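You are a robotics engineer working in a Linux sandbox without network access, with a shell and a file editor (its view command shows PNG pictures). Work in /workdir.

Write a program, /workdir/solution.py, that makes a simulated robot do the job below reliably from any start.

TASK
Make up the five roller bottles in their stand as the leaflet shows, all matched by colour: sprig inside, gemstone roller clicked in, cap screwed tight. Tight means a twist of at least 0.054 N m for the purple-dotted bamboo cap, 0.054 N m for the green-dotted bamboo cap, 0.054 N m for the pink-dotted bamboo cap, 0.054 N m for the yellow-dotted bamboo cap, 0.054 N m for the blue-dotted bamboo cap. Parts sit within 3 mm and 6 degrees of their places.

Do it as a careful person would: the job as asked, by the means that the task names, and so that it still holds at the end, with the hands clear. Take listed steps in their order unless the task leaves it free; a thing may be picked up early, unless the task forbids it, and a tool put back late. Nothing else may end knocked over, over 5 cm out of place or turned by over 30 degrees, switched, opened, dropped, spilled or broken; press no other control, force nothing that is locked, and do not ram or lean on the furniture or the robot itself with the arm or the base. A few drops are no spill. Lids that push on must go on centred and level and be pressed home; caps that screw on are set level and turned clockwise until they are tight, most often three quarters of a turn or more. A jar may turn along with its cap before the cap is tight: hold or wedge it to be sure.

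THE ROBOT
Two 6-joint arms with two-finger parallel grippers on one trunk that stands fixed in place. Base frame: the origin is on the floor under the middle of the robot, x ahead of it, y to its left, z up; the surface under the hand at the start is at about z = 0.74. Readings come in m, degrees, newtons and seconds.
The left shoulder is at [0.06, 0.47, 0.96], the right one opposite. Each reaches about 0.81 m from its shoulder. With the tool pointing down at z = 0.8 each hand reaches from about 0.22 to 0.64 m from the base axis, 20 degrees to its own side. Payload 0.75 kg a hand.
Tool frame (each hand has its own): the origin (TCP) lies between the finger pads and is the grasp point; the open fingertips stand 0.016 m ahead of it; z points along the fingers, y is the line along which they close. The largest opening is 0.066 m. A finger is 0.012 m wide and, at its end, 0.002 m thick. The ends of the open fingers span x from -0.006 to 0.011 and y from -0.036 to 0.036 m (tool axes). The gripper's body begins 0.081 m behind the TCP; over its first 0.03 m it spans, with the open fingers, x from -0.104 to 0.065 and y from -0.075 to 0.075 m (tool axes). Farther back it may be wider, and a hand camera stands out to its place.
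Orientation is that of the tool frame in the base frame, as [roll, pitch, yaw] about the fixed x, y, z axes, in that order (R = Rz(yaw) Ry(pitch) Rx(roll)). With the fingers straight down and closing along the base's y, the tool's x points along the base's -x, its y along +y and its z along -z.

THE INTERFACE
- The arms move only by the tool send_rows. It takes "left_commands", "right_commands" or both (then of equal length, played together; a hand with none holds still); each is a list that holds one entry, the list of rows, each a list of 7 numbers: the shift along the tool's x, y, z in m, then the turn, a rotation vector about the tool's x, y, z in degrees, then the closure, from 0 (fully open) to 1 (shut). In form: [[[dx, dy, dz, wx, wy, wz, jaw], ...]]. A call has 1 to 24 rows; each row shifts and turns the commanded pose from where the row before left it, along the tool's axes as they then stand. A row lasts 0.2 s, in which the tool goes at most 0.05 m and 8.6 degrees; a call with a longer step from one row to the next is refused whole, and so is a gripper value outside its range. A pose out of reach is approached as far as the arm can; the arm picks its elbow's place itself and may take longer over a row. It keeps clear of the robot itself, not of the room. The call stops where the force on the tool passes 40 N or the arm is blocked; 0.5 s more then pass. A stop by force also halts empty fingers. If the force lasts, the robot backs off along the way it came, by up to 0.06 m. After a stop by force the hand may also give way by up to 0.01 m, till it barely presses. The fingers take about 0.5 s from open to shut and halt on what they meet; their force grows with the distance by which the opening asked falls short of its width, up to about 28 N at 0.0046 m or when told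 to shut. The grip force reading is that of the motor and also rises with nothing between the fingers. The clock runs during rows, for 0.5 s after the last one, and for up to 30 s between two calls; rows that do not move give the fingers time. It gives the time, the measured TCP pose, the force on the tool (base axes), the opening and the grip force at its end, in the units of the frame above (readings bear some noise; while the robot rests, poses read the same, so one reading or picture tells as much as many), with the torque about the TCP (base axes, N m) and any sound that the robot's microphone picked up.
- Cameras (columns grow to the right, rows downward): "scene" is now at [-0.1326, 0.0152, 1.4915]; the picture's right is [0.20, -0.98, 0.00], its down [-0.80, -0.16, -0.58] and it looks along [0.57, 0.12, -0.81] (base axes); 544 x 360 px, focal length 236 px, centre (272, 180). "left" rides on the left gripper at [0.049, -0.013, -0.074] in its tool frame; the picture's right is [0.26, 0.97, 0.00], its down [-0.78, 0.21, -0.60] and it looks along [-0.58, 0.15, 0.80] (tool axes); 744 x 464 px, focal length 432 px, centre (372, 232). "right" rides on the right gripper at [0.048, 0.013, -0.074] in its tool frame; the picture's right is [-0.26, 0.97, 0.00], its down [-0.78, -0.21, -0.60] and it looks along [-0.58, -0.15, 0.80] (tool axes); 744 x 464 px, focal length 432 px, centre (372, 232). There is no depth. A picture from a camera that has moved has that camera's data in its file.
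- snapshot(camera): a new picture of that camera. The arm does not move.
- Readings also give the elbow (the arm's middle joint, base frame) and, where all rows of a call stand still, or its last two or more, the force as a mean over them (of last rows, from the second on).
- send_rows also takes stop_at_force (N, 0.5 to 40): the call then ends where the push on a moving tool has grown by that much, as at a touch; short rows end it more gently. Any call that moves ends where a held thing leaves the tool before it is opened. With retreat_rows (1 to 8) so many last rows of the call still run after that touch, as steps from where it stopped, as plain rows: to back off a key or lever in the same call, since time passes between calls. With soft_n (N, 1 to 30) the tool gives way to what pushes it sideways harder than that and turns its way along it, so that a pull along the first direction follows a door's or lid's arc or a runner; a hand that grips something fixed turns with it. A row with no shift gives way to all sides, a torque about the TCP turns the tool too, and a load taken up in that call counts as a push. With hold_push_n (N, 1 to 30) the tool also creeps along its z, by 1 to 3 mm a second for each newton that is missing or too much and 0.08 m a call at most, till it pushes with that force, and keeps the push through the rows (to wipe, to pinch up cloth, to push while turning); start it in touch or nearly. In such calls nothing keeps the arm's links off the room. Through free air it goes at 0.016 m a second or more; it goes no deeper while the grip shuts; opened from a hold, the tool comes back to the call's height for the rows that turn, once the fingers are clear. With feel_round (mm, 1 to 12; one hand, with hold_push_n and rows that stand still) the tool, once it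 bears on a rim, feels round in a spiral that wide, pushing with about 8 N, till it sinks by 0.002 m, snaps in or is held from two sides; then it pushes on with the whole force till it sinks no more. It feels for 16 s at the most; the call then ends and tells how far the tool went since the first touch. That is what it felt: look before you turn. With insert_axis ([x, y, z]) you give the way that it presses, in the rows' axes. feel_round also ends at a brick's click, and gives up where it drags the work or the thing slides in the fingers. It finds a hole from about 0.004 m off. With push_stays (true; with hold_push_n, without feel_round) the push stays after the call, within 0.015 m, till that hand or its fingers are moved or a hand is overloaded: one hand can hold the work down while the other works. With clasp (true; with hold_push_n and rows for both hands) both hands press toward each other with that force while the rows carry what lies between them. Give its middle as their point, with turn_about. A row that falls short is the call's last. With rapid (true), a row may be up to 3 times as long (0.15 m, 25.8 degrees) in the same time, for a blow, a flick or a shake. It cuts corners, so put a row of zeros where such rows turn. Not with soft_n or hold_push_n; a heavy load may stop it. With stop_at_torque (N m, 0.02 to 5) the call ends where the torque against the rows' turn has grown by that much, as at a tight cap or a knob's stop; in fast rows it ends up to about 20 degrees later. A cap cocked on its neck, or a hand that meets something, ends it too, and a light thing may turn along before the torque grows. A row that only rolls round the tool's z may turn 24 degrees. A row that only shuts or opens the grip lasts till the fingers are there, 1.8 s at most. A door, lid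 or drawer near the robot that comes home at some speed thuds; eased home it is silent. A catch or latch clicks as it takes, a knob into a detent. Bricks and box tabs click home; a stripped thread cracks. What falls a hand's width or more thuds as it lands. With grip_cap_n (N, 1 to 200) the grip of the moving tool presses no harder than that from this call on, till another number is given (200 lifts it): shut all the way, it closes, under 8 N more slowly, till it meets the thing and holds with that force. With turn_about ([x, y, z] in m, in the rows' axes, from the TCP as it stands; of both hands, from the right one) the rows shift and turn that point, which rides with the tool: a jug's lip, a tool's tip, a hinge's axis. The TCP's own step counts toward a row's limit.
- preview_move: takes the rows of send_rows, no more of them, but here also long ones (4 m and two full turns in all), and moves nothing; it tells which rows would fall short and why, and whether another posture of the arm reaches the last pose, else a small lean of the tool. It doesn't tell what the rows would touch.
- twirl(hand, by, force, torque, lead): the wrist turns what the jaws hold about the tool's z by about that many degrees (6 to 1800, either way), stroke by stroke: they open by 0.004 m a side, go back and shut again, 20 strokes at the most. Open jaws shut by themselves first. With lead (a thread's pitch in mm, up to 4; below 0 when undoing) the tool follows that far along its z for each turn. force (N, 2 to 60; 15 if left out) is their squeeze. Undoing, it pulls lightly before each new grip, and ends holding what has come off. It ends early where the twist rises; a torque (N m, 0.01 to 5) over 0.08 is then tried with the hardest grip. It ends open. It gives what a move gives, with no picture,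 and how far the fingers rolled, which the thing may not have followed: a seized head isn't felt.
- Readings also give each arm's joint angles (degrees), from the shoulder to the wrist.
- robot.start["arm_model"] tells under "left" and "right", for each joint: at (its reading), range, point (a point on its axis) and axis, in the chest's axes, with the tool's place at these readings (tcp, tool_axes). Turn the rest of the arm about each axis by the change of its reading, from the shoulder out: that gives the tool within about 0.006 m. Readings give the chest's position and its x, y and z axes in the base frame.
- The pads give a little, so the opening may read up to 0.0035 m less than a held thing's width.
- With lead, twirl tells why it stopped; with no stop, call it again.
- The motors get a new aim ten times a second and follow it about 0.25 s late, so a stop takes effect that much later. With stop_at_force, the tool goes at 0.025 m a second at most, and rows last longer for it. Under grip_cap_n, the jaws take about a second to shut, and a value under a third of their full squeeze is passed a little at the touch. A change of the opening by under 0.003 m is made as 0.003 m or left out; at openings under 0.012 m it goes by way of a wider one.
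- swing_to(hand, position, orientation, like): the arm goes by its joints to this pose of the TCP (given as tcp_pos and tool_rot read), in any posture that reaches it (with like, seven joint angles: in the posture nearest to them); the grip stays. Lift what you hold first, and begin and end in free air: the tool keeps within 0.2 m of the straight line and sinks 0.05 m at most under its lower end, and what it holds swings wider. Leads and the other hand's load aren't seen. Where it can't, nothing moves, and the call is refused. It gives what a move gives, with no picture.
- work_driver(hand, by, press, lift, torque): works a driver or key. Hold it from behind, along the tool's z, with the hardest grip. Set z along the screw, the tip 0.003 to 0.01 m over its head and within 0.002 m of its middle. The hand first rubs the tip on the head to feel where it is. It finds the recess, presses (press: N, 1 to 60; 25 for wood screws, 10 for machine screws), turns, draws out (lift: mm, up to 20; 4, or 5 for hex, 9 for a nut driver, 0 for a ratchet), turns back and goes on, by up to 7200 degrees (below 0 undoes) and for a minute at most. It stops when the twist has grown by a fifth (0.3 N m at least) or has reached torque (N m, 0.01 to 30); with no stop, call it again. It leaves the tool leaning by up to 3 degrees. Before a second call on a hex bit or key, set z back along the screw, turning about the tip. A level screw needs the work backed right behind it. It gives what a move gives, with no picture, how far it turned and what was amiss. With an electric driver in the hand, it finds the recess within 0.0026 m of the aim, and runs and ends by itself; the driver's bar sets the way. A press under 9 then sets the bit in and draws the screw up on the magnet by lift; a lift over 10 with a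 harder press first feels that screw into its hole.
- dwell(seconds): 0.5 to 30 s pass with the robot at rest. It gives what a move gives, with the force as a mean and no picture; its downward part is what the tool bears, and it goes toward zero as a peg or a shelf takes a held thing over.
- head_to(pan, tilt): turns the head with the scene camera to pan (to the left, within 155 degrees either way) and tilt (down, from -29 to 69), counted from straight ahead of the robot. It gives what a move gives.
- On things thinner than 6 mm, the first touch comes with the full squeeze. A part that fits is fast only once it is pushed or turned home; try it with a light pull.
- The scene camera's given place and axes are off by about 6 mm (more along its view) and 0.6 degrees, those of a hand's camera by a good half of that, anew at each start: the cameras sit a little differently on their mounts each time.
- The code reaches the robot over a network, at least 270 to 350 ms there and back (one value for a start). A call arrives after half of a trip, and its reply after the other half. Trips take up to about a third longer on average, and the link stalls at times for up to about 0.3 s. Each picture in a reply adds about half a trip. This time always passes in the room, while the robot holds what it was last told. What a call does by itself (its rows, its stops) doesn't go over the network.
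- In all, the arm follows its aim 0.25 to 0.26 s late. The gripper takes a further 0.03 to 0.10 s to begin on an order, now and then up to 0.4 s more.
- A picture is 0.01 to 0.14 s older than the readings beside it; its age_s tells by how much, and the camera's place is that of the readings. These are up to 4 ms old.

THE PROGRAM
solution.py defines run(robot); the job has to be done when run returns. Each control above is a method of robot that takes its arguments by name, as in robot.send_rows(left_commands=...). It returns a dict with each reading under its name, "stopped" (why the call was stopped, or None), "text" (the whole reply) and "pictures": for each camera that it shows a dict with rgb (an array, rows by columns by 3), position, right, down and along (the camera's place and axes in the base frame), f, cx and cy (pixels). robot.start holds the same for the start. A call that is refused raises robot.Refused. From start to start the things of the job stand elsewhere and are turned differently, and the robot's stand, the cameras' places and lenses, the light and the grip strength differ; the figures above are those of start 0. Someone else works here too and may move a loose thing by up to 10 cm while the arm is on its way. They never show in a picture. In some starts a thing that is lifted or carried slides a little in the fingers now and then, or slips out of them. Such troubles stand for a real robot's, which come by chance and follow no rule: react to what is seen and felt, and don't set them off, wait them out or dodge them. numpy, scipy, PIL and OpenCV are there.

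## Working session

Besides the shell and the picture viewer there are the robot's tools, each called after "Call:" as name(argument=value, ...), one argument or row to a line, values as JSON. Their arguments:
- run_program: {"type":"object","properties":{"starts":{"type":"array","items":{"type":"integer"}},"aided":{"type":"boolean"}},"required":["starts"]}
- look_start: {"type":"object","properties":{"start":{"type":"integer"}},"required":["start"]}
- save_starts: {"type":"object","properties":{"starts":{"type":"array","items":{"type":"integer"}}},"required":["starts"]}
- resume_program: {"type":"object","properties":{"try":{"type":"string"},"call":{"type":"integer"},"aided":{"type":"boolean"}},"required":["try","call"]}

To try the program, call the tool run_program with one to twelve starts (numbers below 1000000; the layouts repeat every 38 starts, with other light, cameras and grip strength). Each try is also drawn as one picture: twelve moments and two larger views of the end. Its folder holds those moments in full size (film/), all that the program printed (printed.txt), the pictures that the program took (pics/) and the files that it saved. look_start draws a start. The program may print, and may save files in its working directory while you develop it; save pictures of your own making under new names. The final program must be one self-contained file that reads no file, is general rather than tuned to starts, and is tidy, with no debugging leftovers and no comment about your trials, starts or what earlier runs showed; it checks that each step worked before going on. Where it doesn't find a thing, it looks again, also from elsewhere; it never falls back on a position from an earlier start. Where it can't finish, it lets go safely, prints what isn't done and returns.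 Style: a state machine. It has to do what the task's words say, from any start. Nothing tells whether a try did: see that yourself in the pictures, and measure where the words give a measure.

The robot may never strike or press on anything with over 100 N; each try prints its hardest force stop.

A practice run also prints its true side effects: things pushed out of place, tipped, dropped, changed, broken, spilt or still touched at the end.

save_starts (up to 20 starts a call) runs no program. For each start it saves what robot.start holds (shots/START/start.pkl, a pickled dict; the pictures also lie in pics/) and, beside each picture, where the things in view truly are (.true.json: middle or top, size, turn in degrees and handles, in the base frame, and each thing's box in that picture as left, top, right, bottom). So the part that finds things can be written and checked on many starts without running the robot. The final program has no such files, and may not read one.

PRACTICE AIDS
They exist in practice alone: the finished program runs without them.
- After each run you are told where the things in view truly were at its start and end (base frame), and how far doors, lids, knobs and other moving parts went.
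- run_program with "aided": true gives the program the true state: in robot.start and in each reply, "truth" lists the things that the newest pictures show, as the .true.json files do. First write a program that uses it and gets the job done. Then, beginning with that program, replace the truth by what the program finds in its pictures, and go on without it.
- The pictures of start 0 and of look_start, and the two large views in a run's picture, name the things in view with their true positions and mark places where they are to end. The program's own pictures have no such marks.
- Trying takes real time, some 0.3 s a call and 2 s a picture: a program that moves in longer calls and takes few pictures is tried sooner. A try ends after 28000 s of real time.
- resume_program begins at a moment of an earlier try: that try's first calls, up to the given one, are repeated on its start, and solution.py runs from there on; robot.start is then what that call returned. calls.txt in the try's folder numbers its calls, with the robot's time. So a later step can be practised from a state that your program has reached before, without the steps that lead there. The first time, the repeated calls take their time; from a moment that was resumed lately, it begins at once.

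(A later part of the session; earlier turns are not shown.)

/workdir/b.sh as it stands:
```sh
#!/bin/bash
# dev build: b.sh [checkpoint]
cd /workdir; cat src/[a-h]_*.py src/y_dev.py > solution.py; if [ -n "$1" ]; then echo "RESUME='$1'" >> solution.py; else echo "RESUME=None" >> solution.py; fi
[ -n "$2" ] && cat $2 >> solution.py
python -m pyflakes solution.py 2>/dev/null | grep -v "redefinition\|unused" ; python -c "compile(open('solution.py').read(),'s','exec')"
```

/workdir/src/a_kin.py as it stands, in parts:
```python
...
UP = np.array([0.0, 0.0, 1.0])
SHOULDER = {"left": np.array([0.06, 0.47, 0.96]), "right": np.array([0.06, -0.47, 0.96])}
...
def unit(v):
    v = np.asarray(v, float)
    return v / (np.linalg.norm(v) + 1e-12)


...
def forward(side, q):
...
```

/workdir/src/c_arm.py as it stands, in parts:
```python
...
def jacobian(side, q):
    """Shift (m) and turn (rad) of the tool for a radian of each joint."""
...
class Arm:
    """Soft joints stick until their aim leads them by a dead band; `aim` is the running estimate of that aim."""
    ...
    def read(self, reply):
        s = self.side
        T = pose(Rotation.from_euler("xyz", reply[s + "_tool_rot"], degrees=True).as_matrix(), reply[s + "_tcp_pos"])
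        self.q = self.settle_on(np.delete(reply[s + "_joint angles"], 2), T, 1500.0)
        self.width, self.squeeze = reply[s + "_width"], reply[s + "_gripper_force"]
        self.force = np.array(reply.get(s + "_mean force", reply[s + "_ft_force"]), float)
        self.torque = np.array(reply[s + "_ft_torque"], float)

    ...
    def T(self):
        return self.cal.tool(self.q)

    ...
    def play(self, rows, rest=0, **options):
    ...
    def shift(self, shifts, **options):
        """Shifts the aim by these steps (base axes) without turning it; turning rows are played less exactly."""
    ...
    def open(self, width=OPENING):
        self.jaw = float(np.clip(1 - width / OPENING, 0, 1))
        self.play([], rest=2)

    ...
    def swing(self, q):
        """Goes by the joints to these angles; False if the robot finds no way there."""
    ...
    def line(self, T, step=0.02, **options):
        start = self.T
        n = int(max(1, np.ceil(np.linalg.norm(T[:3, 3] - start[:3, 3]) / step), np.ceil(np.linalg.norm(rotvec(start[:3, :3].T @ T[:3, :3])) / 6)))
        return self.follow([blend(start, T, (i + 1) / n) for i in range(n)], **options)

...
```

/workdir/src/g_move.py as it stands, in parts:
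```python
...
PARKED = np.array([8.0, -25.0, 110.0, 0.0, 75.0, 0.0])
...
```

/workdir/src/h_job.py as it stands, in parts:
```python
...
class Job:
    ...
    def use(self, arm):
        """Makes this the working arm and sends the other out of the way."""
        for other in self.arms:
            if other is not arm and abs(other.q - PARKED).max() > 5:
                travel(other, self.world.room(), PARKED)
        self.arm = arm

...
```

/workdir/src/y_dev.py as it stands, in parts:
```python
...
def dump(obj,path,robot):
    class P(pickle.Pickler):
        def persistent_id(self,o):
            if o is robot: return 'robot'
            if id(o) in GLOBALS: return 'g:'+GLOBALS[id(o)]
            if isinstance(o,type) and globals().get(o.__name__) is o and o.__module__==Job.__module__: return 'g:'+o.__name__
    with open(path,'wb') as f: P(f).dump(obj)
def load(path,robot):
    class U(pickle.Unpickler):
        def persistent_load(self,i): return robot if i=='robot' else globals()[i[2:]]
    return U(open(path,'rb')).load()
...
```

```bash
cd /workdir; grep -v "seen" runs/028_start1/log.txt | cut -c1-260 | head -120
```

```text
65 LOCATE blue bottle t=73
69 PLAN blue bottle t=78
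  plan ('1.0', 'l45/0+53 q3=76 q5=77', 'open 33.0', 'l45/0-57 q3=64 q5=22', '[45.1 -91.7 50.0]', True)
69 PICK blue bottle t=78
78   grip w 21.8 f 32.7 miss [0.3 1.6 -0.1]
79 INSERT blue bottle t=92
85 over (2, 0) foot [1.8 -0.5 24.5] [-2.5  4.5 -0.5] | true [0.9 -3.3 25.0] -15.0 0  stand [40.0 0.0 14.0] 0.0  w 21.8
86  STOP stopped in row 3 (left hand): it sank and bears again, or is held from two sides; the comm
  dt 182.6
87 felt foot [2.2 -1.9 -0.2] [-1.4  2.2  3.8] | true [0.9 -2.3 0.0] -14.0 3  stand [40.0 0.0 14.0] 0.0  w 21.8
92 over (0, 2) foot [0.5 2.5 25.1] [ 3.4 -5.5 -2.9] | true [-0.1 1.7 26.0] -14.0 3  stand [39.0 1.0 14.0] 0.0  w 21.8
93  STOP stopped in row 3 (left hand): it sank and bears again, or is held from two sides; the comm
  dt 205.3
94 felt foot [4.7 1.8 -0.6] [ 0.4 -0.8  5.5] | true [2.9 3.7 0.0] -14.0 0  stand [41.0 4.0 14.0] 0.0  w 21.8
100 over (-2, 0) foot [-1.5 0.6 24.4] [ 0.4 -0.9  0.6] | true [-2.1 -0.3 25.0] -13.0 3  stand [40.0 5.0 14.0] 0.0  w 21.8
101  STOP stopped in row 3 (left hand): it sank and bears again, or is held from two sides; the comm
  dt 227.1
102 felt foot [3.9 -0.9 2.1] [0.4 0.7 6.1] | true [1.9 0.7 3.0] -12.0 8  stand [39.0 5.0 14.0] 0.0  w 21.8
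109 over (0, -2) foot [-0.8 -2.2 25.8] [-2.4  3.7 -2.4] | true [-2.1 -0.3 27.0] -13.0 6  stand [35.0 2.0 32.0] 1.0  w 21.8
110  TEXT the left tool went since the first touch: [0.0039, -0.0041, -0.0032]
  dt 256.6
111 felt foot [7.4 -7.0 -0.8] [-0.9  1.   3.9] | true [5.9 -7.3 0.0] -13.0 1  stand [41.0 -6.0 14.0] 2.0  w 21.8
118 over (2.5, 2.5) foot [2.9 2.4 25.2] [ 2.8 -3.  -0.9] | true [1.9 2.7 26.0] -12.0 1  stand [40.0 -2.0 14.0] 2.0  w 21.8
119  TEXT the left tool went since the first touch: [0.0019, -0.0037, -0.0003]
  dt 286.4
120 felt foot [6.5 -5.2 -1.0] [ 0.4 -0.7  6.2] | true [3.9 -3.3 0.0] -13.0 1  stand [39.0 -2.0 14.0] 2.0  w 21.8
127 over (-2.5, -2.5) foot [-2.9 -1.8 24.4] [-2.2  3.4  0.3] | true [-4.1 -1.3 26.0] -12.0 3  stand [38.0 4.0 14.0] 2.0  w 21.8
128  TEXT the left tool went since the first touch: [0.0058, -0.0024, -0.0012]
  dt 314.0
129 felt foot [4.9 -7.2 20.0] [-0.   0.7  6.5] | true [1.9 -4.3 21.0] -12.0 6  stand [38.0 1.0 14.0] 2.0  w 21.8
136 over (0, 0) foot [-0.9 -0.3 24.2] [ 2.5 -4.5 -1.3] | true [-3.1 0.7 26.0] -12.0 10  stand [38.0 1.0 14.0] 2.0  w 21.8
137  STOP stopped in row 3 (left hand): it sank and bears again, or is held from two sides; the comm
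  dt 330.6
138 felt foot [2.8 -6.2 0.4] [ 0.9 -0.4  4.6] | true [-0.1 -4.3 2.0] -12.0 8  stand [35.0 0.0 14.0] 1.0  w 21.8
141 VERIFY blue bottle t=395
146   stand [36.1 -0.3] 0.7 2 ('[35.0 0.0 14.0]', 1.0)
146 LOCATE yellow bottle t=401
150 PLAN yellow bottle t=406
  plan ('0.3', 'l25/0-167 q3=79 q5=80', 'open 33.0', 'l25/0-55 q3=53 q5=51', '[41.7 -46.3 50.0]', True)
150 PICK yellow bottle t=407
158   grip w 22.1 f 33.6 miss [-0.2 0.2 -0.2]
159 INSERT yellow bottle t=419
168 over (2, 0) foot [1.7 -0.1 25.0] [-1.9  4.9 -0.5] | true [1.3 -0.7 25.0] 11.0 1  stand [35.0 0.0 14.0] 1.0  w 22.1
169  TEXT the left tool went since the first touch: [0.0045, -0.0031, -0.0009]
  dt 403.3
170 felt foot [9.9 -8.0 21.1] [-0.3  0.4  6.5] | true [8.3 -7.7 22.0] 19.0 0  stand [36.0 -1.0 14.0] 1.0  w 21.8
176 over (0, 2) foot [-0.0 2.6 25.2] [ 1.  -2.1 -1.3] | true [-0.7 2.3 27.0] 19.0 2  stand [35.0 -1.0 14.0] 1.0  w 21.8
177  TEXT the left tool went since the first touch: [-0.0045, 0.0028, -0.0011]
  dt 429.1
178 felt foot [2.7 -0.7 19.7] [ 0.2 -0.3  6.2] | true [0.3 -0.7 21.0] 20.0 3  stand [36.0 -1.0 14.0] 1.0  w 21.8
185 over (-2, 0) foot [-1.1 0.5 25.2] [-3.6  4.1  0. ] | true [-0.7 -0.7 27.0] 19.0 0  stand [28.0 -1.0 14.0] -2.0  w 21.8
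186  TEXT the left tool went since the first touch: [-0.0063, 0.0019, -0.0003]
  dt 455.0
187 felt foot [-4.2 -2.0 19.8] [0.4 0.  6.6] | true [-5.7 -2.7 22.0] 20.0 1  stand [28.0 -1.0 14.0] -2.0  w 21.8
194 over (0, -2) foot [1.3 -2.3 26.3] [0.2 0.4 0.5] | true [1.3 -3.7 28.0] 19.0 1  stand [26.0 -1.0 14.0] -3.0  w 21.8
195  TEXT the left tool went since the first touch: [-0.0056, 0.0014, -0.0001]
  dt 481.4
196 felt foot [-1.7 -4.5 19.9] [ 0.4 -0.3  6.7] | true [-2.7 -4.7 22.0] 20.0 0  stand [26.0 -1.0 14.0] -3.0  w 21.8
203 over (2.5, 2.5) foot [3.2 2.3 26.1] [-1.   1.  -1.1] | true [3.3 2.3 29.0] 20.0 1  stand [26.0 -1.0 14.0] -3.0  w 21.8
204  TEXT the left tool went since the first touch: [-0.0055, 0.0013, -0.0003]
  dt 509.5
205 felt foot [5.3 -2.6 19.9] [ 0.4 -0.3  6.3] | true [3.3 -0.7 22.0] 20.0 0  stand [27.0 -2.0 14.0] -3.0  w 21.8
212 over (-2.5, -2.5) foot [-1.9 -2.7 25.5] [-2.2  4.5  0.1] | true [-2.7 -2.7 28.0] 19.0 3  stand [26.0 -2.0 14.0] -3.0  w 21.8
213  TEXT the left tool went since the first touch: [-0.0055, 0.0027, -0.0003]
  dt 536.0
214 felt foot [-2.4 -3.9 19.7] [ 0.3 -0.3  6.5] | true [-3.7 -3.7 22.0] 20.0 0  stand [27.0 -2.0 14.0] -3.0  w 21.8
220 over (0, 0) foot [0.1 -0.0 25.7] [-0.9  0.8 -1.2] | true [0.3 0.3 28.0] 20.0 0  stand [26.0 -2.0 14.0] -3.0  w 21.8
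221  TEXT the left tool went since the first touch: [-0.0067, 0.0034, -0.0005]
  dt 562.1
222 felt foot [-0.2 -3.1 19.9] [ 0.8 -1.   6.1] | true [-2.7 -0.7 22.0] 19.0 0  stand [26.0 -2.0 14.0] -3.0  w 21.8
225 VERIFY yellow bottle t=776
230   stand [26.7 -0.2] 0.7 1 ('[26.0 -2.0 14.0]', -3.0)
230 SURVEY yellow bottle t=785
291 LOCATE pink bottle t=875
297 PLAN pink bottle t=888
  plan ('0.0', 'l25/0-34 q3=85 q5=35', 'open 33.0', 'l25/0-53 q3=71 q5=42', '[31.2 -1.7 50.0]', True)
297 PICK pink bottle t=888
312   grip w 22.4 f 32.8 miss [1.5 -1.2 1.6]
313 INSERT pink bottle t=903
321 over (2, 0) foot [0.7 1.8 23.7] [-1.9  3.3 -0.5] | true [1.8 0.7 26.0] 99.0 2  stand [26.0 -2.0 14.0] -3.0  w 22.4
322  TEXT the left tool went since the first touch: [0.0051, -0.0031, -0.0008]
  dt 788.9
323 felt foot [10.7 -7.6 20.7] [0.  0.7 6.5] | true [9.8 -7.3 22.0] 109.0 0  stand [26.0 -2.0 14.0] -3.0  w 21.8
330 over (0, 2) foot [-0.7 1.1 24.5] [ 2.5 -4.8 -0.9] | true [-1.2 0.7 26.0] 108.0 1  stand [26.0 -2.0 14.0] -3.0  w 21.8
331  STOP stopped in row 3 (left hand): it sank and bears again, or is held from two sides; the comm
  dt 804.0
332 felt foot [3.5 -2.0 -1.3] [-0.6 -0.3  4.7] | true [0.8 -1.3 0.0] 109.0 1  stand [26.0 -2.0 14.0] -3.0  w 21.8
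336 over (-2, 0) foot [-2.5 0.3 26.1] [ 2.9 -5.3 -1.1] | true [-3.2 0.7 28.0] 109.0 3  stand [26.0 -1.0 14.0] -3.0  w 21.8
337  STOP stopped in row 3 (left hand): it sank and bears again, or is held from two sides; the comm
  dt 815.4
338 felt foot [4.3 -4.2 -1.2] [ 0.5 -0.6  2.3] | true [1.8 -1.3 0.0] 110.0 3  stand [26.0 -1.0 14.0] -3.0  w 21.8
345 over (0, -2) foot [-1.1 -0.9 23.4] [ 2.9 -3.7 -1. ] | true [-3.2 0.7 25.0] 109.0 5  stand [25.0 0.0 14.0] -2.0  w 21.8
346  TEXT the left tool went since the first touch: [0.0018, -0.0001, -0.0011]
  dt 844.4
347 felt foot [4.7 -3.0 -2.4] [ 0.4 -0.6  6.3] | true [0.8 -0.3 1.0] 109.0 5  stand [26.0 1.0 14.0] -3.0  w 21.8
353 over (2.5, 2.5) foot [2.1 1.9 26.3] [-1.5  1.3 -1.6] | true [-0.2 2.7 29.0] 111.0 4  stand [24.0 7.0 14.0] -2.0  w 21.8
354  TEXT the left tool went since the first touch: [-0.0082, 0.0, -0.0004]
  dt 871.5
355 felt foot [0.8 -4.4 19.1] [ 0.2 -0.2  6.3] | true [-3.2 -2.3 22.0] 112.0 0  stand [24.0 7.0 14.0] -2.0  w 21.8
362 over (-2.5, -2.5) foot [-3.2 -3.3 24.5] [-2.3  3.3 -0.3] | true [-4.2 -3.3 28.0] 111.0 4  stand [24.0 7.0 14.0] -2.0  w 21.8
363  TEXT the left tool went since the first touch: [-0.0056, -0.0012, -0.0006]
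  dt 897.6
364 felt foot [-4.0 -7.9 18.4] [ 0.2 -0.   6.7] | true [-5.2 -8.3 22.0] 112.0 0  stand [24.0 7.0 14.0] -2.0  w 21.8
370 over (0, 0) foot [0.7 -0.3 24.6] [ 3.3 -3.8 -1.3] | true [-0.2 -0.3 28.0] 111.0 1  stand [24.0 7.0 14.0] -2.0  w 21.8
371  TEXT the left tool went since the first touch: [-0.0094, -0.0012, -0.0003]
  dt 923.5
372 felt foot [-4.3 -6.1 18.2] [ 0.6 -0.4  6.4] | true [-7.2 -4.3 22.0] 112.0 0  stand [24.0 7.0 14.0] -2.0  w 21.8
END 375 t=1210
```

```bash
cd /workdir; cat runs/013_start1/log.txt | cut -c1-200; head -30 runs/012_start1/log.txt | cut -c1-260; cat src/x9.py | cut -c1-200;  cat runs/014_start1/log.txt | cut -c1-200 | head -40
```

```text
y .2mm (2.0) 2 0 1 1 1 1 1 2 0 7 1 1 0 20 1 0 1 0 1 0 -2 8 3 0 0 0 7 1 2 1
y 1mm (10) 9 11 2 16 3 15 24 4 8 20 9 10 8 10 15 19
y 3mm (30) 37 22 39 19 41 23 47 33 32 33
wz .05 1 0 1 0 0 0 0 -3 47 -1 0 0 0 0 0 0 43 0 0 0 0 0 0 9 0 0 0 0 71 0
wz 1 37 121 118 112 95 107 36 162 48 104 97 101
wz 8 829 809 800 794 797 812
[-0.87 -1.42 -2.07] [-0.17 -0.33 -0.08]  down [-0.24 -0.52 -5.71]
[ 0.28  0.14 -0.66]  down [-0.3  -0.19 -3.09]
[-0.51 -0.69 -0.95] [-0.51 -0.6  -0.55] [0.19 0.11 0.73]  down [-0.71 -0.38 -5.11]
[-0.98 -2.16 -2.67] [1.09 0.66 2.08] [-0.33 -0.17 -1.22] [0.5  0.77 1.27] [-0.12 -0.01 -1.14] [-0.41 -0.43 -1.73] [-0.69 -1.08 -0.6 ] [0.01 0.17 0.27]  down [-0.35 -0.34 -4.76]
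[0.52 0.61 1.29] [0.87 1.13 0.84] [-0.03  0.   -1.43] [-0.71 -0.99 -1.9 ] [-0.32 -0.62  0.3 ] [0.66 0.96 1.02] [-0.84 -1.41 -2.6 ] [-0.62 -0.92 -0.  ] [1.34 2.02 3.02]  down [ 1.01  0.55 -3.3 ]
[ 0.55 -0.46  1.96] [ 0.71 -0.1  -0.41] [ 0.02 -0.51  1.58] [ 0.39  0.16 -0.58] [ 0.01 -0.2   0.96]  down [ 1.02 -0.33 -3.79]
[ 0.19 -0.18  1.95] [0.75 0.37 0.18] [ 0.23 -0.26 -1.22] [-0.07 -0.33 -1.31] [ 0.16 -0.07  1.12] [-0.05  1.35  0.17] [-0.64  0.25 -1.42] [-0.52 -0.67 -0.27] [0.35 0.25 1.39]  down [ 0.23  0.52 -3.65]
[-0.47 -0.36 -1.86] [ 0.23  0.14 -0.18]  down [-0.19 -0.28 -4.22]
[56.31 42.43 81.88  2.42 54.01  4.35]
[-40.43 -39.49  21.57] [-1.02 -1.51  0.96]
[-40.53 -38.9   20.15] [-0.83 -1.65  1.22]
[-40.71 -38.99  16.89] [-1.5  -2.67  1.01]
[-40.35 -38.49  16.07] [-1.9  -4.36  4.26]
[-40.34 -38.5   15.98] [-4.21 -7.23  9.06]
[-40.23 -38.49  15.98] [-3.86 -7.06 12.34]
[-40.22 -38.38  15.96] [ -6.21 -10.36  14.77]
[-40.23 -38.39  15.86] [ -7.4  -12.34  18.56]
141 STOP stopped in row 3 (right hand): the force on the tool passed its limit at 42 N (the readings are from after the stop); the commanded pose is now the measured one
def run(robot):
    rig=begin(robot,'010_start1/ck_58.pkl');L,R=rig.arms['left'],rig.arms['right']
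    try:
        hole=np.array([0.045,0,0.028]);b=rig.true('heather roller bottle')[0];b[2]=0
        G=grasp_pose(b+[0,0,0.06],azimuth(L,b)-20,25);L.grip(0.35);over(rig,L,G);L.line(moved(G,[0,0,0.06]));shot(rig,L,'above')
        L.line(moved(G,[0,0,0.008]),0.01);L.place(np.zeros(3),G[:3,3]);st(L,'at');shot(rig,L,'at')
        L.grip(1,4,grip_cap_n=15);st(L,'grip');foot=apply(inverse(L.T),b);axis=L.T[:3,:3].T@UP;log('foot',foot*1000);foot[1]=0;shot(rig,L,'held');tr(rig,'heather roller')
        L.line(moved(L.T,[0,0,0.11]));shot(rig,L,'lifted');tr(rig,'heather roller');log(apply(L.T,foot+axis*0.044)*1000)
        Rm=tool_axes(azimuth(L,hole),25);P=pose(Rm,hole-Rm@foot);L.line(moved(P,[0,0,0.09]),0.03);L.line(moved(P,[0,0,0.015]));L.glide([0,0,-0.005])
        watch(rig,R,hole+[0,0,0.04],65,72,0.21)
        L.place(foot,hole+[0,0,0.003],0.0004,0.0015);st(L,'hover',foot);shot(rig,L,'hoverL');shot(rig,R,'hoverR');tr(rig,'heather roller')
        for k in range(9):
            d=hole-apply(L.T,foot);L.glide(np.r_[d[:2]*0.5,-0.004],free=False,rest=2);st(L,'down',foot)
            if L.force[2]>6: break
        shot(rig,R,'inR');tr(rig,'heather roller','roller bottle stand')
        L.grip(0.4,3);L.line(moved(L.T,[0,0,0.08]));shot(rig,R,'relR');tr(rig,'heather roller','roller bottle stand');check(rig)
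        s=np.array([-0.075,0.208,0.056]);G=grasp_pose(s,-60,25,at=(0.004,0,0.011));L.grip(0.7);over(rig,L,G);L.line(moved(G,[0,0,0.03]));shot(rig,L,'sprig')
        L.line(moved(G,[0,0,0.005]),0.01);L.place(np.zeros(3),G[:3,3]);L.grip(1,4,grip_cap_n=5);st(L,'grip');shot(rig,L,'sprigheld')
        foot=apply(inverse(L.T),s*[1,1,0]);foot[1]=0;L.line(moved(L.T,[0,0,0.11]));shot(rig,L,'sprigup');tr(rig,'heather sprig')
        top=rig.true('heather roller bottle')[0]+[0,0,0.044];P=pose(Rm,top-Rm@foot);L.line(moved(P,[0,0,0.02]),0.03);L.place(foot,top+[0,0,0.004],0.0007,0.002);shot(rig,R,'sprigR');shot(rig,L,'sprigL'
        L.glide([0,0,-0.045]);st(L,'in',foot);shot(rig,R,'sprigin');L.grip(0.75,3);st(L,'open');L.line(moved(L.T,[0,0,0.05]));shot(rig,R,'sprigdone');shot(rig,L,'neck');tr(rig,'heather');log(rig.last.
        away(rig,L);check(rig)
    finally: rig.save()
y .3mm wig1.4x2 j1 7 2 6 2 8 -1 1 2 1 0 14 1 2 18
y .3mm wig1.4x2 j4 -42 18 -18 3 -4 8 -15 9 8 10 -20 -9 11 -32
y .3mm wig1.4x2 j6 50 18 13 -28 47 -59 33 -11 -12 29 -10 69 -27 1
y 1mm wig1.4x2 j1 0 8 3 16 13 9 7 17 12 15
y 1mm wig1.4x2 j4 21 -10 -5 -13 -4 -7 -3 0 -17 -37
y 1mm wig1.4x2 j6 16 -12 41 -11 3 43 -28 45 43 -22
y 1mm wig3x1 j1 -1 20 8 3 10 17 15 14 7 9
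y 1mm wig3x1 j4 16 -2 -5 -14 2 -9 -34 -5 -2 -1
y 1mm wig3x1 j6 17 43 -18 38 0 2 56 -5 37 -29
z 1mm wig1.4x2 j2 6 1 31 12 4 35 14 14 36 11 11 14 5 18 11 33 19 34 8 -1
z 1mm wig1.4x2 j3 7 0 -66 0 0 -2 -37 -2 -38 -2 0 -5 -8 -2 -22 -32 -21 -43 36 0
z 1mm wig1.4x2 j5 -39 0 34 -62 14 -28 39 -38 37 -26 16 -54 28 13 -2 -2 -10 20 -57 30
z 1mm j2 3 5 34 24 10 6 15 6 31 3 48 2
z 1mm j3 -10 -5 -17 -44 -7 2 -5 -6 -14 -3 -51 -4
z 1mm j5 -2 -5 2 -1 0 -7 -10 -13 -4 -3 1 -2
wy .1 wig j2 42 22 -2 1 3 8 6 8 7 2 13 10 -2 2 9 6
wy .1 wig j3 -57 -34 16 -9 -15 -50 -23 -5 -19 -4 -44 12 -2 -25 -19 -16
wy .1 wig j5 29 -12 36 17 19 49 3 16 6 24 45 -12 10 50 1 41
```

```bash
cd /workdir; cat > src/x18.py <<'EOF'
def run(robot):
    class R:
        def __init__(s): s.robot=robot;s.arms=[Arm(s,side) for side in('left','right')]
        def call(s,name,**k):
            r=getattr(robot,name)(**k);s.last=r
            for a in s.arms: a.read(r)
            return r
    rig=R();L,Rt=rig.arms;DD=[];rng=np.random.default_rng(int(robot.start['left_tcp_pos'][0]*1e4))
    def rec(a,tag,sh=None): DD.append(dict(side=a.side,tag=tag,q=a.q.copy(),aim=a.aim.copy(),F=a.force.copy(),M=a.torque.copy(),t=rig.last['clock'],sh=sh))
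    try:
        for a in rig.arms: a.swing(PARKED)
        for a,q0 in ((L,[58,43,62,-3,32,-3]),(Rt,[48,24,90,8,42,10]),(L,[52,35,72,-10,50,0])):
            q0=np.array(q0,float);a.swing(q0-[0,8,0,0,0,0]);a.swing(q0);rec(a,'swing');home=forward(a.side,a.aim)[:3,3]
            rad=unit((home-SHOULDER[a.side])*[1,1,0]);B=np.array([rad,np.cross(UP,rad),UP]).T
            n=0
            while n<170:
                off=(forward(a.side,a.aim)[:3,3]-home)@B
                ax=rng.choice([0,1,2,2,3]);d=np.eye(3)[ax]*rng.choice([-1,1]) if ax<3 else unit(rng.normal(size=3))
                if d@off>0.008: d=-d
                size=rng.choice([0.0005,0.001,0.002,0.004]);m=rng.integers(3,9) if size<0.004 else rng.integers(1,4);rows=rng.choice([1,1,4]);rest=rng.choice([0,2])
                for i in range(m):
                    a.shift([B@d*size/rows]*rows,rest=rest);rec(a,'%d/%d'%(rows,rest),d*size);n+=1
                    if rig.last['stopped']: rec(a,'stop')
                if rng.random()<0.15: a.play([],rest=3);rec(a,'rest',np.zeros(3))
            a.swing(q0-[0,8,0,0,0,0]);a.swing(PARKED)
    finally: pickle.dump(DD,open('D.pkl','wb'))
EOF
./b.sh "" src/x18.py
```

```text
(no output)
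```

Call:
run_program(
  starts=[1,5,0],
  aided=true,
)

```text
start 1: the program ran to its end; ended at 774 s after 550 calls; force stops 0; side effects: none; picture: runs/029_start1/film.png
truly, at the start (base frame, m): lavender roller bottle middle [0.362, 0.292, 0.793], turned -107.0 degrees; lavender sprig middle [0.3, 0.229, 0.78], turned -90.0 degrees; rosemary roller bottle middle [0.484, 0.263, 0.793], turned -27.0 degrees; heather roller bottle middle [0.512, 0.149, 0.793], turned 118.0 degrees; heather sprig middle [0.3, 0.193, 0.78], turned -90.0 degrees; goldenrod roller bottle middle [0.354, 0.139, 0.793], turned -102.0 degrees; goldenrod sprig middle [0.3, 0.265, 0.78], turned -90.0 degrees; cornflower roller bottle middle [0.484, 0.219, 0.793], turned 97.0 degrees; amethyst roller ball middle [0.554, -0.202, 0.747], turned -60.0 degrees; purple-dotted bamboo cap middle [0.509, -0.189, 0.76], turned 44.0 degrees; jade roller ball middle [0.423, -0.32, 0.756], turned -34.0 degrees; green-dotted bamboo cap middle [0.443, -0.28, 0.761], turned -109.0 degrees; pink-dotted bamboo cap middle [0.339, -0.28, 0.761], turned -48.0 degrees; citrine roller ball middle [0.291, -0.389, 0.747], turned -141.0 degrees; yellow-dotted bamboo cap middle [0.434, -0.223, 0.761], turned 74.0 degrees; lapis roller ball middle [0.473, -0.33, 0.756], turned -50.0 degrees
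truly, at the end (base frame, m): lavender roller bottle middle [0.362, 0.292, 0.793], turned -107.0 degrees; lavender sprig middle [0.3, 0.229, 0.78], turned -90.0 degrees; rosemary roller bottle middle [0.484, 0.263, 0.793], turned -27.0 degrees; heather roller bottle middle [0.512, 0.149, 0.793], turned 118.0 degrees; heather sprig middle [0.3, 0.193, 0.78], turned -90.0 degrees; goldenrod roller bottle middle [0.354, 0.139, 0.793], turned -102.0 degrees; goldenrod sprig middle [0.3, 0.265, 0.78], turned -90.0 degrees; cornflower roller bottle middle [0.484, 0.219, 0.793], turned 97.0 degrees; amethyst roller ball middle [0.554, -0.202, 0.747], turned -60.0 degrees; purple-dotted bamboo cap middle [0.509, -0.189, 0.76], turned 44.0 degrees; green-dotted bamboo cap middle [0.443, -0.28, 0.761], turned -109.0 degrees; pink-dotted bamboo cap middle [0.339, -0.28, 0.761], turned -48.0 degrees; yellow-dotted bamboo cap middle [0.434, -0.223, 0.761], turned 74.0 degrees; blue-dotted bamboo cap middle [0.384, -0.163, 0.761], turned -171.0 degrees; candle cup middle [0.48, 0.445, 0.766], turned -90.0 degrees; cream candle middle [0.47, 0.598, 0.799], turned -90.0 degrees

start 5: the program ran to its end; ended at 803 s after 549 calls; force stops 0; side effects: none; picture: runs/029_start5/film.png
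truly, at the start (base frame, m): lavender roller bottle middle [0.528, 0.321, 0.793], turned -93.0 degrees; lavender sprig middle [0.4, 0.279, 0.78], turned -90.0 degrees; rosemary roller bottle middle [0.611, 0.305, 0.793], turned -12.0 degrees; rosemary sprig middle [0.4, 0.171, 0.78], turned -90.0 degrees; heather roller bottle middle [0.608, 0.176, 0.793], turned 22.0 degrees; heather sprig middle [0.4, 0.243, 0.78], turned -90.0 degrees; goldenrod roller bottle middle [0.465, 0.199, 0.793], turned -110.0 degrees; goldenrod sprig middle [0.4, 0.315, 0.78], turned -90.0 degrees; cornflower roller bottle middle [0.611, 0.228, 0.793], turned -162.0 degrees; cornflower sprig middle [0.4, 0.207, 0.78], turned -90.0 degrees; amethyst roller ball middle [0.447, -0.184, 0.756], turned 169.0 degrees; purple-dotted bamboo cap middle [0.612, -0.123, 0.76], turned -113.0 degrees; jade roller ball middle [0.405, -0.325, 0.747], turned -70.0 degrees; green-dotted bamboo cap middle [0.585, -0.231, 0.761], turned -56.0 degrees; rose quartz roller ball middle [0.529, 0.188, 0.756], turned 77.0 degrees; pink-dotted bamboo cap middle [0.455, -0.232, 0.761], turned 95.0 degrees
truly, at the end (base frame, m): lavender roller bottle middle [0.528, 0.321, 0.793], turned -93.0 degrees; lavender sprig middle [0.4, 0.279, 0.78], turned -90.0 degrees; rosemary roller bottle middle [0.611, 0.305, 0.793], turned -12.0 degrees; rosemary sprig middle [0.4, 0.171, 0.78], turned -90.0 degrees; heather roller bottle middle [0.608, 0.176, 0.793], turned 22.0 degrees; heather sprig middle [0.4, 0.243, 0.78], turned -90.0 degrees; goldenrod roller bottle middle [0.465, 0.199, 0.793], turned -110.0 degrees; goldenrod sprig middle [0.4, 0.315, 0.78], turned -90.0 degrees; cornflower roller bottle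 middle [0.611, 0.228, 0.793], turned -162.0 degrees; cornflower sprig middle [0.4, 0.207, 0.78], turned -90.0 degrees; purple-dotted bamboo cap middle [0.612, -0.123, 0.76], turned -113.0 degrees; green-dotted bamboo cap middle [0.585, -0.231, 0.761], turned -56.0 degrees; rose quartz roller ball middle [0.529, 0.188, 0.756], turned 77.0 degrees; pink-dotted bamboo cap middle [0.455, -0.232, 0.761], turned 95.0 degrees; citrine roller ball middle [0.528, -0.303, 0.747], turned -136.0 degrees; yellow-dotted bamboo cap middle [0.57, -0.185, 0.764], turned -90.0 degrees

start 0: the program ran to its end; ended at 799 s after 548 calls; force stops 0; side effects: none; picture: runs/029_start0/film.png
truly, at the start (base frame, m): lavender roller bottle middle [0.364, 0.353, 0.784], turned 82.0 degrees; rosemary roller bottle middle [0.614, 0.228, 0.784], turned 82.0 degrees; heather roller bottle middle [0.529, 0.145, 0.793], turned 61.0 degrees; goldenrod roller bottle middle [0.408, 0.192, 0.793], turned 128.0 degrees; goldenrod sprig middle [0.35, 0.265, 0.78], turned -90.0 degrees; cornflower roller bottle middle [0.561, 0.19, 0.793], turned 174.0 degrees; amethyst roller ball middle [0.594, -0.289, 0.747], turned -38.0 degrees; purple-dotted bamboo cap middle [0.482, -0.181, 0.761], turned -63.0 degrees; green-dotted bamboo cap middle [0.492, -0.277, 0.761], turned 45.0 degrees; pink-dotted bamboo cap middle [0.408, -0.273, 0.761], turned -25.0 degrees; yellow-dotted bamboo cap middle [0.547, -0.211, 0.761], turned 98.0 degrees; blue-dotted bamboo cap middle [0.39, -0.175, 0.761], turned -153.0 degrees; roller bottle stand middle [0.465, -0.015, 0.763], turned -90.0 degrees; blue work board middle [0.425, -0.015, 0.753], turned -90.0 degrees; candle cup middle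 [0.53, 0.445, 0.766], turned -90.0 degrees; candle cup middle [0.61, 0.445, 0.766], turned -90.0 degrees
truly, at the end (base frame, m): lavender roller bottle middle [0.364, 0.353, 0.784], turned 82.0 degrees; rosemary roller bottle middle [0.614, 0.228, 0.784], turned 82.0 degrees; heather roller bottle middle [0.529, 0.145, 0.793], turned 61.0 degrees; goldenrod roller bottle middle [0.408, 0.192, 0.793], turned 128.0 degrees; goldenrod sprig middle [0.35, 0.265, 0.78], turned -90.0 degrees; cornflower roller bottle middle [0.561, 0.19, 0.793], turned 174.0 degrees; amethyst roller ball middle [0.594, -0.289, 0.747], turned -38.0 degrees; purple-dotted bamboo cap middle [0.482, -0.181, 0.761], turned -63.0 degrees; green-dotted bamboo cap middle [0.492, -0.277, 0.761], turned 45.0 degrees; pink-dotted bamboo cap middle [0.408, -0.273, 0.761], turned -25.0 degrees; yellow-dotted bamboo cap middle [0.547, -0.211, 0.761], turned 98.0 degrees; blue-dotted bamboo cap middle [0.39, -0.175, 0.761], turned -153.0 degrees; candle cup middle [0.53, 0.445, 0.766], turned -90.0 degrees; cream candle middle [0.52, 0.598, 0.799], turned -90.0 degrees; drip dish middle [0.53, 0.52, 0.756], turned -90.0 degrees; green candle middle [0.52, 0.643, 0.799], turned -90.0 degrees
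```

```bash
cd /workdir; cat > t28.py <<'EOF'
from dev import *
import matplotlib;matplotlib.use('Agg');import matplotlib.pyplot as plt
D=pickle.load(open('runs/029_start1/D.pkl','rb'))
idx=[i for i,d in enumerate(D) if d['tag']=='swing']+[len(D)]
S=D[idx[0]:idx[1]];side=S[0]['side']
q=np.array([d['q'] for d in S]);a=np.array([d['aim'] for d in S]);F=np.array([d['F'] for d in S])
P=np.array([forward(side,x)[:3,3] for x in q]);A=np.array([forward(side,x)[:3,3] for x in a])
rad=unit((P[0]-SHOULDER[side])*[1,1,0]);B=np.array([rad,np.cross(UP,rad),UP]).T
fig,ax=plt.subplots(8,1,figsize=(15,15),sharex=True)
for k in range(3): ax[k].plot((A-A[0])@B[:,k]*1000,'.-',lw=.6,ms=3);ax[k].plot((P-A[0])@B[:,k]*1000,'.-',lw=.6,ms=3);ax[k].plot(F@B[:,k],'g',lw=.6);ax[k].set_ylabel('rtz'[k]);ax[k].grid()
for k,j in enumerate((0,1,2,3,4)): ax[3+k].plot(a[:,j],'.-',lw=.6,ms=3);ax[3+k].plot(q[:,j],'.-',lw=.6,ms=3);ax[3+k].set_ylabel('q%d'%(j+1));ax[3+k].grid()
plt.tight_layout();plt.savefig('v/a.png',dpi=90)
EOF
python t28.py
```

```text
Traceback (most recent call last):
  File "/workdir/t28.py", line 2, in <module>
    import matplotlib;matplotlib.use('Agg');import matplotlib.pyplot as plt
    ^^^^^^^^^^^^^^^^^
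ModuleNotFoundError: No module named 'matplotlib'
```

```bash
cd /workdir; cat > plot.py <<'EOF'
import cv2,numpy as np
COL=[(200,80,0),(0,100,255),(0,160,0),(160,0,160),(0,0,0)]
def panel(series,label,w=1400,h=170,xy=False):
    im=np.full((h,w,3),255,np.uint8)
    ys=np.concatenate([s[1] if xy else s for s in series]);lo,hi=ys.min(),ys.max();hi+=1e-9
    xs=np.concatenate([s[0] if xy else np.arange(len(s)) for s in series]);a,b=xs.min(),xs.max()+1e-9
    f=lambda x,y:(int(45+(x-a)/(b-a)*(w-55)),int(h-8-(y-lo)/(hi-lo)*(h-16)))
    def ticks(lo,hi):
        st=10**np.floor(np.log10((hi-lo)/2));st*=5 if (hi-lo)/st>15 else 2 if (hi-lo)/st>8 else 1;return np.arange(np.ceil(lo/st),hi/st)*st
    for y in ticks(lo,hi): cv2.line(im,f(a,y),f(b,y),(225,225,225));cv2.putText(im,'%g'%round(y,3),(0,f(a,y)[1]+3),0,.35,(0,0,0))
    for x in ticks(a,b): cv2.line(im,f(x,lo),f(x,hi),(235,235,235));cv2.putText(im,'%g'%round(x,3),(f(x,lo)[0],h-1),0,.3,(90,90,90))
    for s,c in zip(series,COL):
        p=[f(x,y) for x,y in (zip(*s) if xy else enumerate(s))]
        if not xy: cv2.polylines(im,[np.array(p)],False,c,1,cv2.LINE_AA)
        for u in p: cv2.circle(im,u,1+(not xy),c,-1)
    cv2.putText(im,label,(50,14),0,.5,(0,0,200));return im
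EOF
cat > t28.py <<'EOF'
from dev import *
from plot import *
D=pickle.load(open('runs/029_start1/D.pkl','rb'))
idx=[i for i,d in enumerate(D) if d['tag']=='swing']+[len(D)]
S=D[idx[0]:idx[1]];side=S[0]['side']
q=np.array([d['q'] for d in S]);a=np.array([d['aim'] for d in S]);F=np.array([d['F'] for d in S])
P=np.array([forward(side,x)[:3,3] for x in q]);A=np.array([forward(side,x)[:3,3] for x in a])
rad=unit((P[0]-SHOULDER[side])*[1,1,0]);B=np.array([rad,np.cross(UP,rad),UP]).T
ims=[panel([(A-A[0])@B[:,k]*1000,(P-A[0])@B[:,k]*1000,F@B[:,k]],'rtz'[k],h=150) for k in range(3)]+[panel([a[:,j],q[:,j]],'q%d'%(j+1),h=130) for j in range(5)]
cv2.imwrite('v/a.png',np.vstack(ims))
EOF
python t28.py
```

```text
(no output)
```

View /workdir/v/a.png

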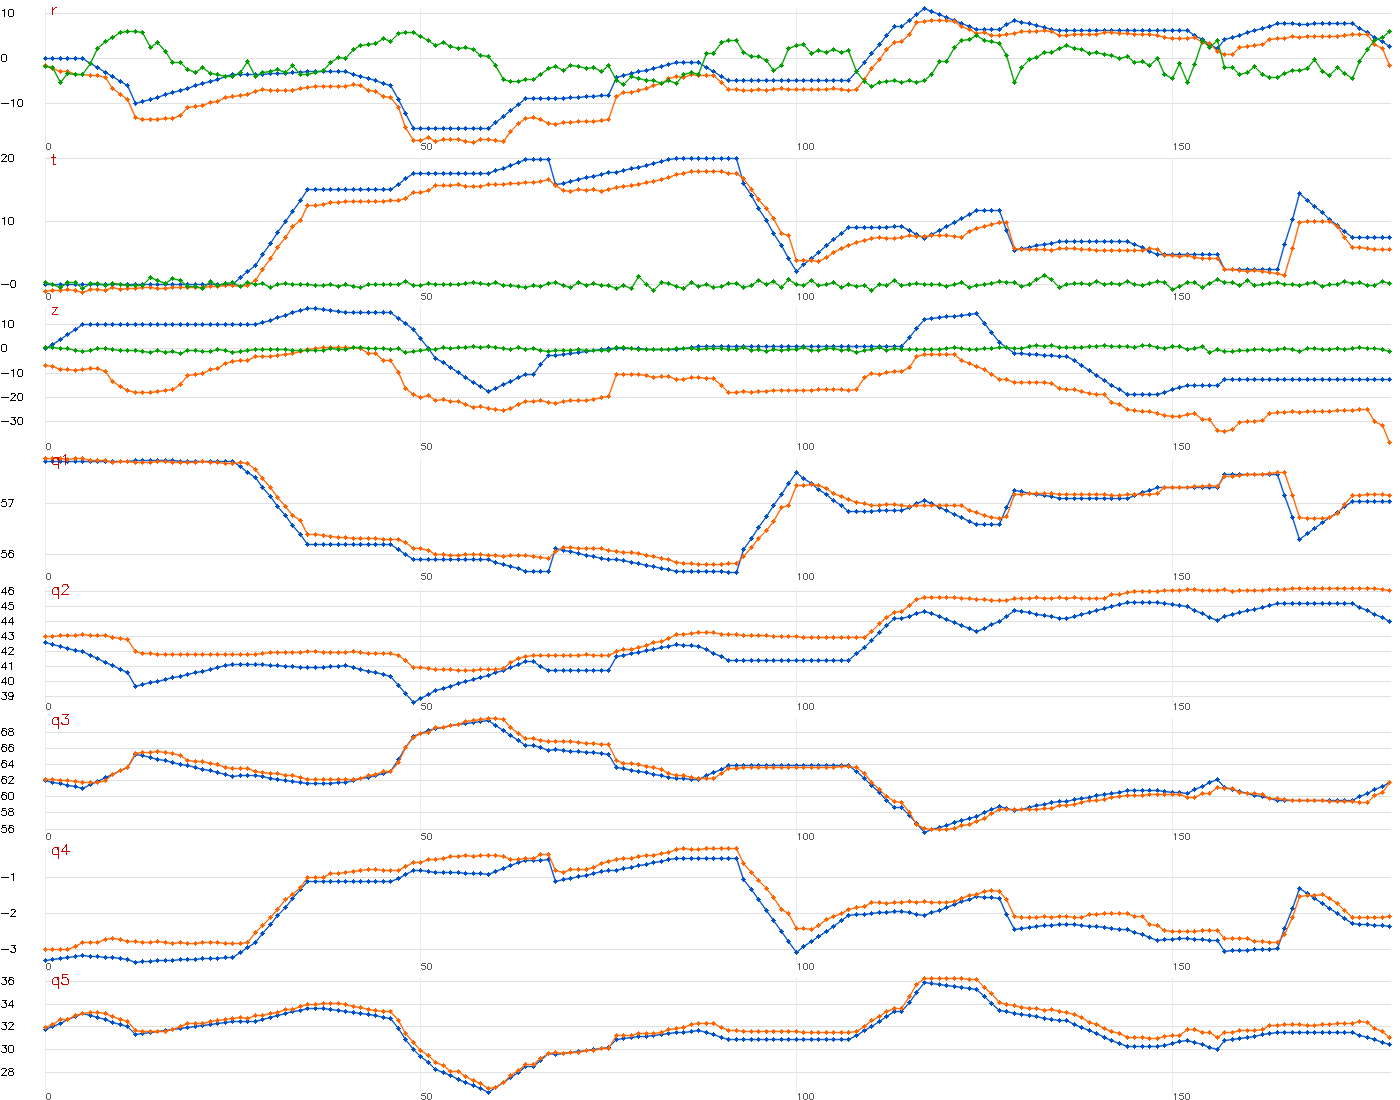

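```bash
cd /workdir; cat > t29.py <<'EOF'
from dev import *
from plot import *
rows=[]
for n in (1,5):
  D=pickle.load(open(f'runs/029_start{n}/D.pkl','rb'))
  idx=[i for i,d in enumerate(D) if d['tag']=='swing']+[len(D)]
  for k in (0,1):
    S=D[idx[k]:idx[k+1]];side=S[0]['side']
    q=np.array([d['q'] for d in S]);a=np.array([d['aim'] for d in S])
    tau=np.array([jacobian(side,d['q']).T@np.r_[d['F'],d['M']] for d in S]);g=a-q;dq=np.diff(q,axis=0,prepend=q[:1])
    ims=[]
    for j in range(5):
        m=[abs(dq[:,j])<0.08,dq[:,j]>=0.08,dq[:,j]<=-0.08]
        ims.append(panel([(g[x,j],tau[x,j]) for x in m],'%d %s q%d'%(n,side,j+1),w=300,h=260,xy=True))
    rows.append(np.hstack(ims))
cv2.imwrite('v/a.png',np.vstack(rows))
EOF
python t29.py
```

```text
(no output)
```

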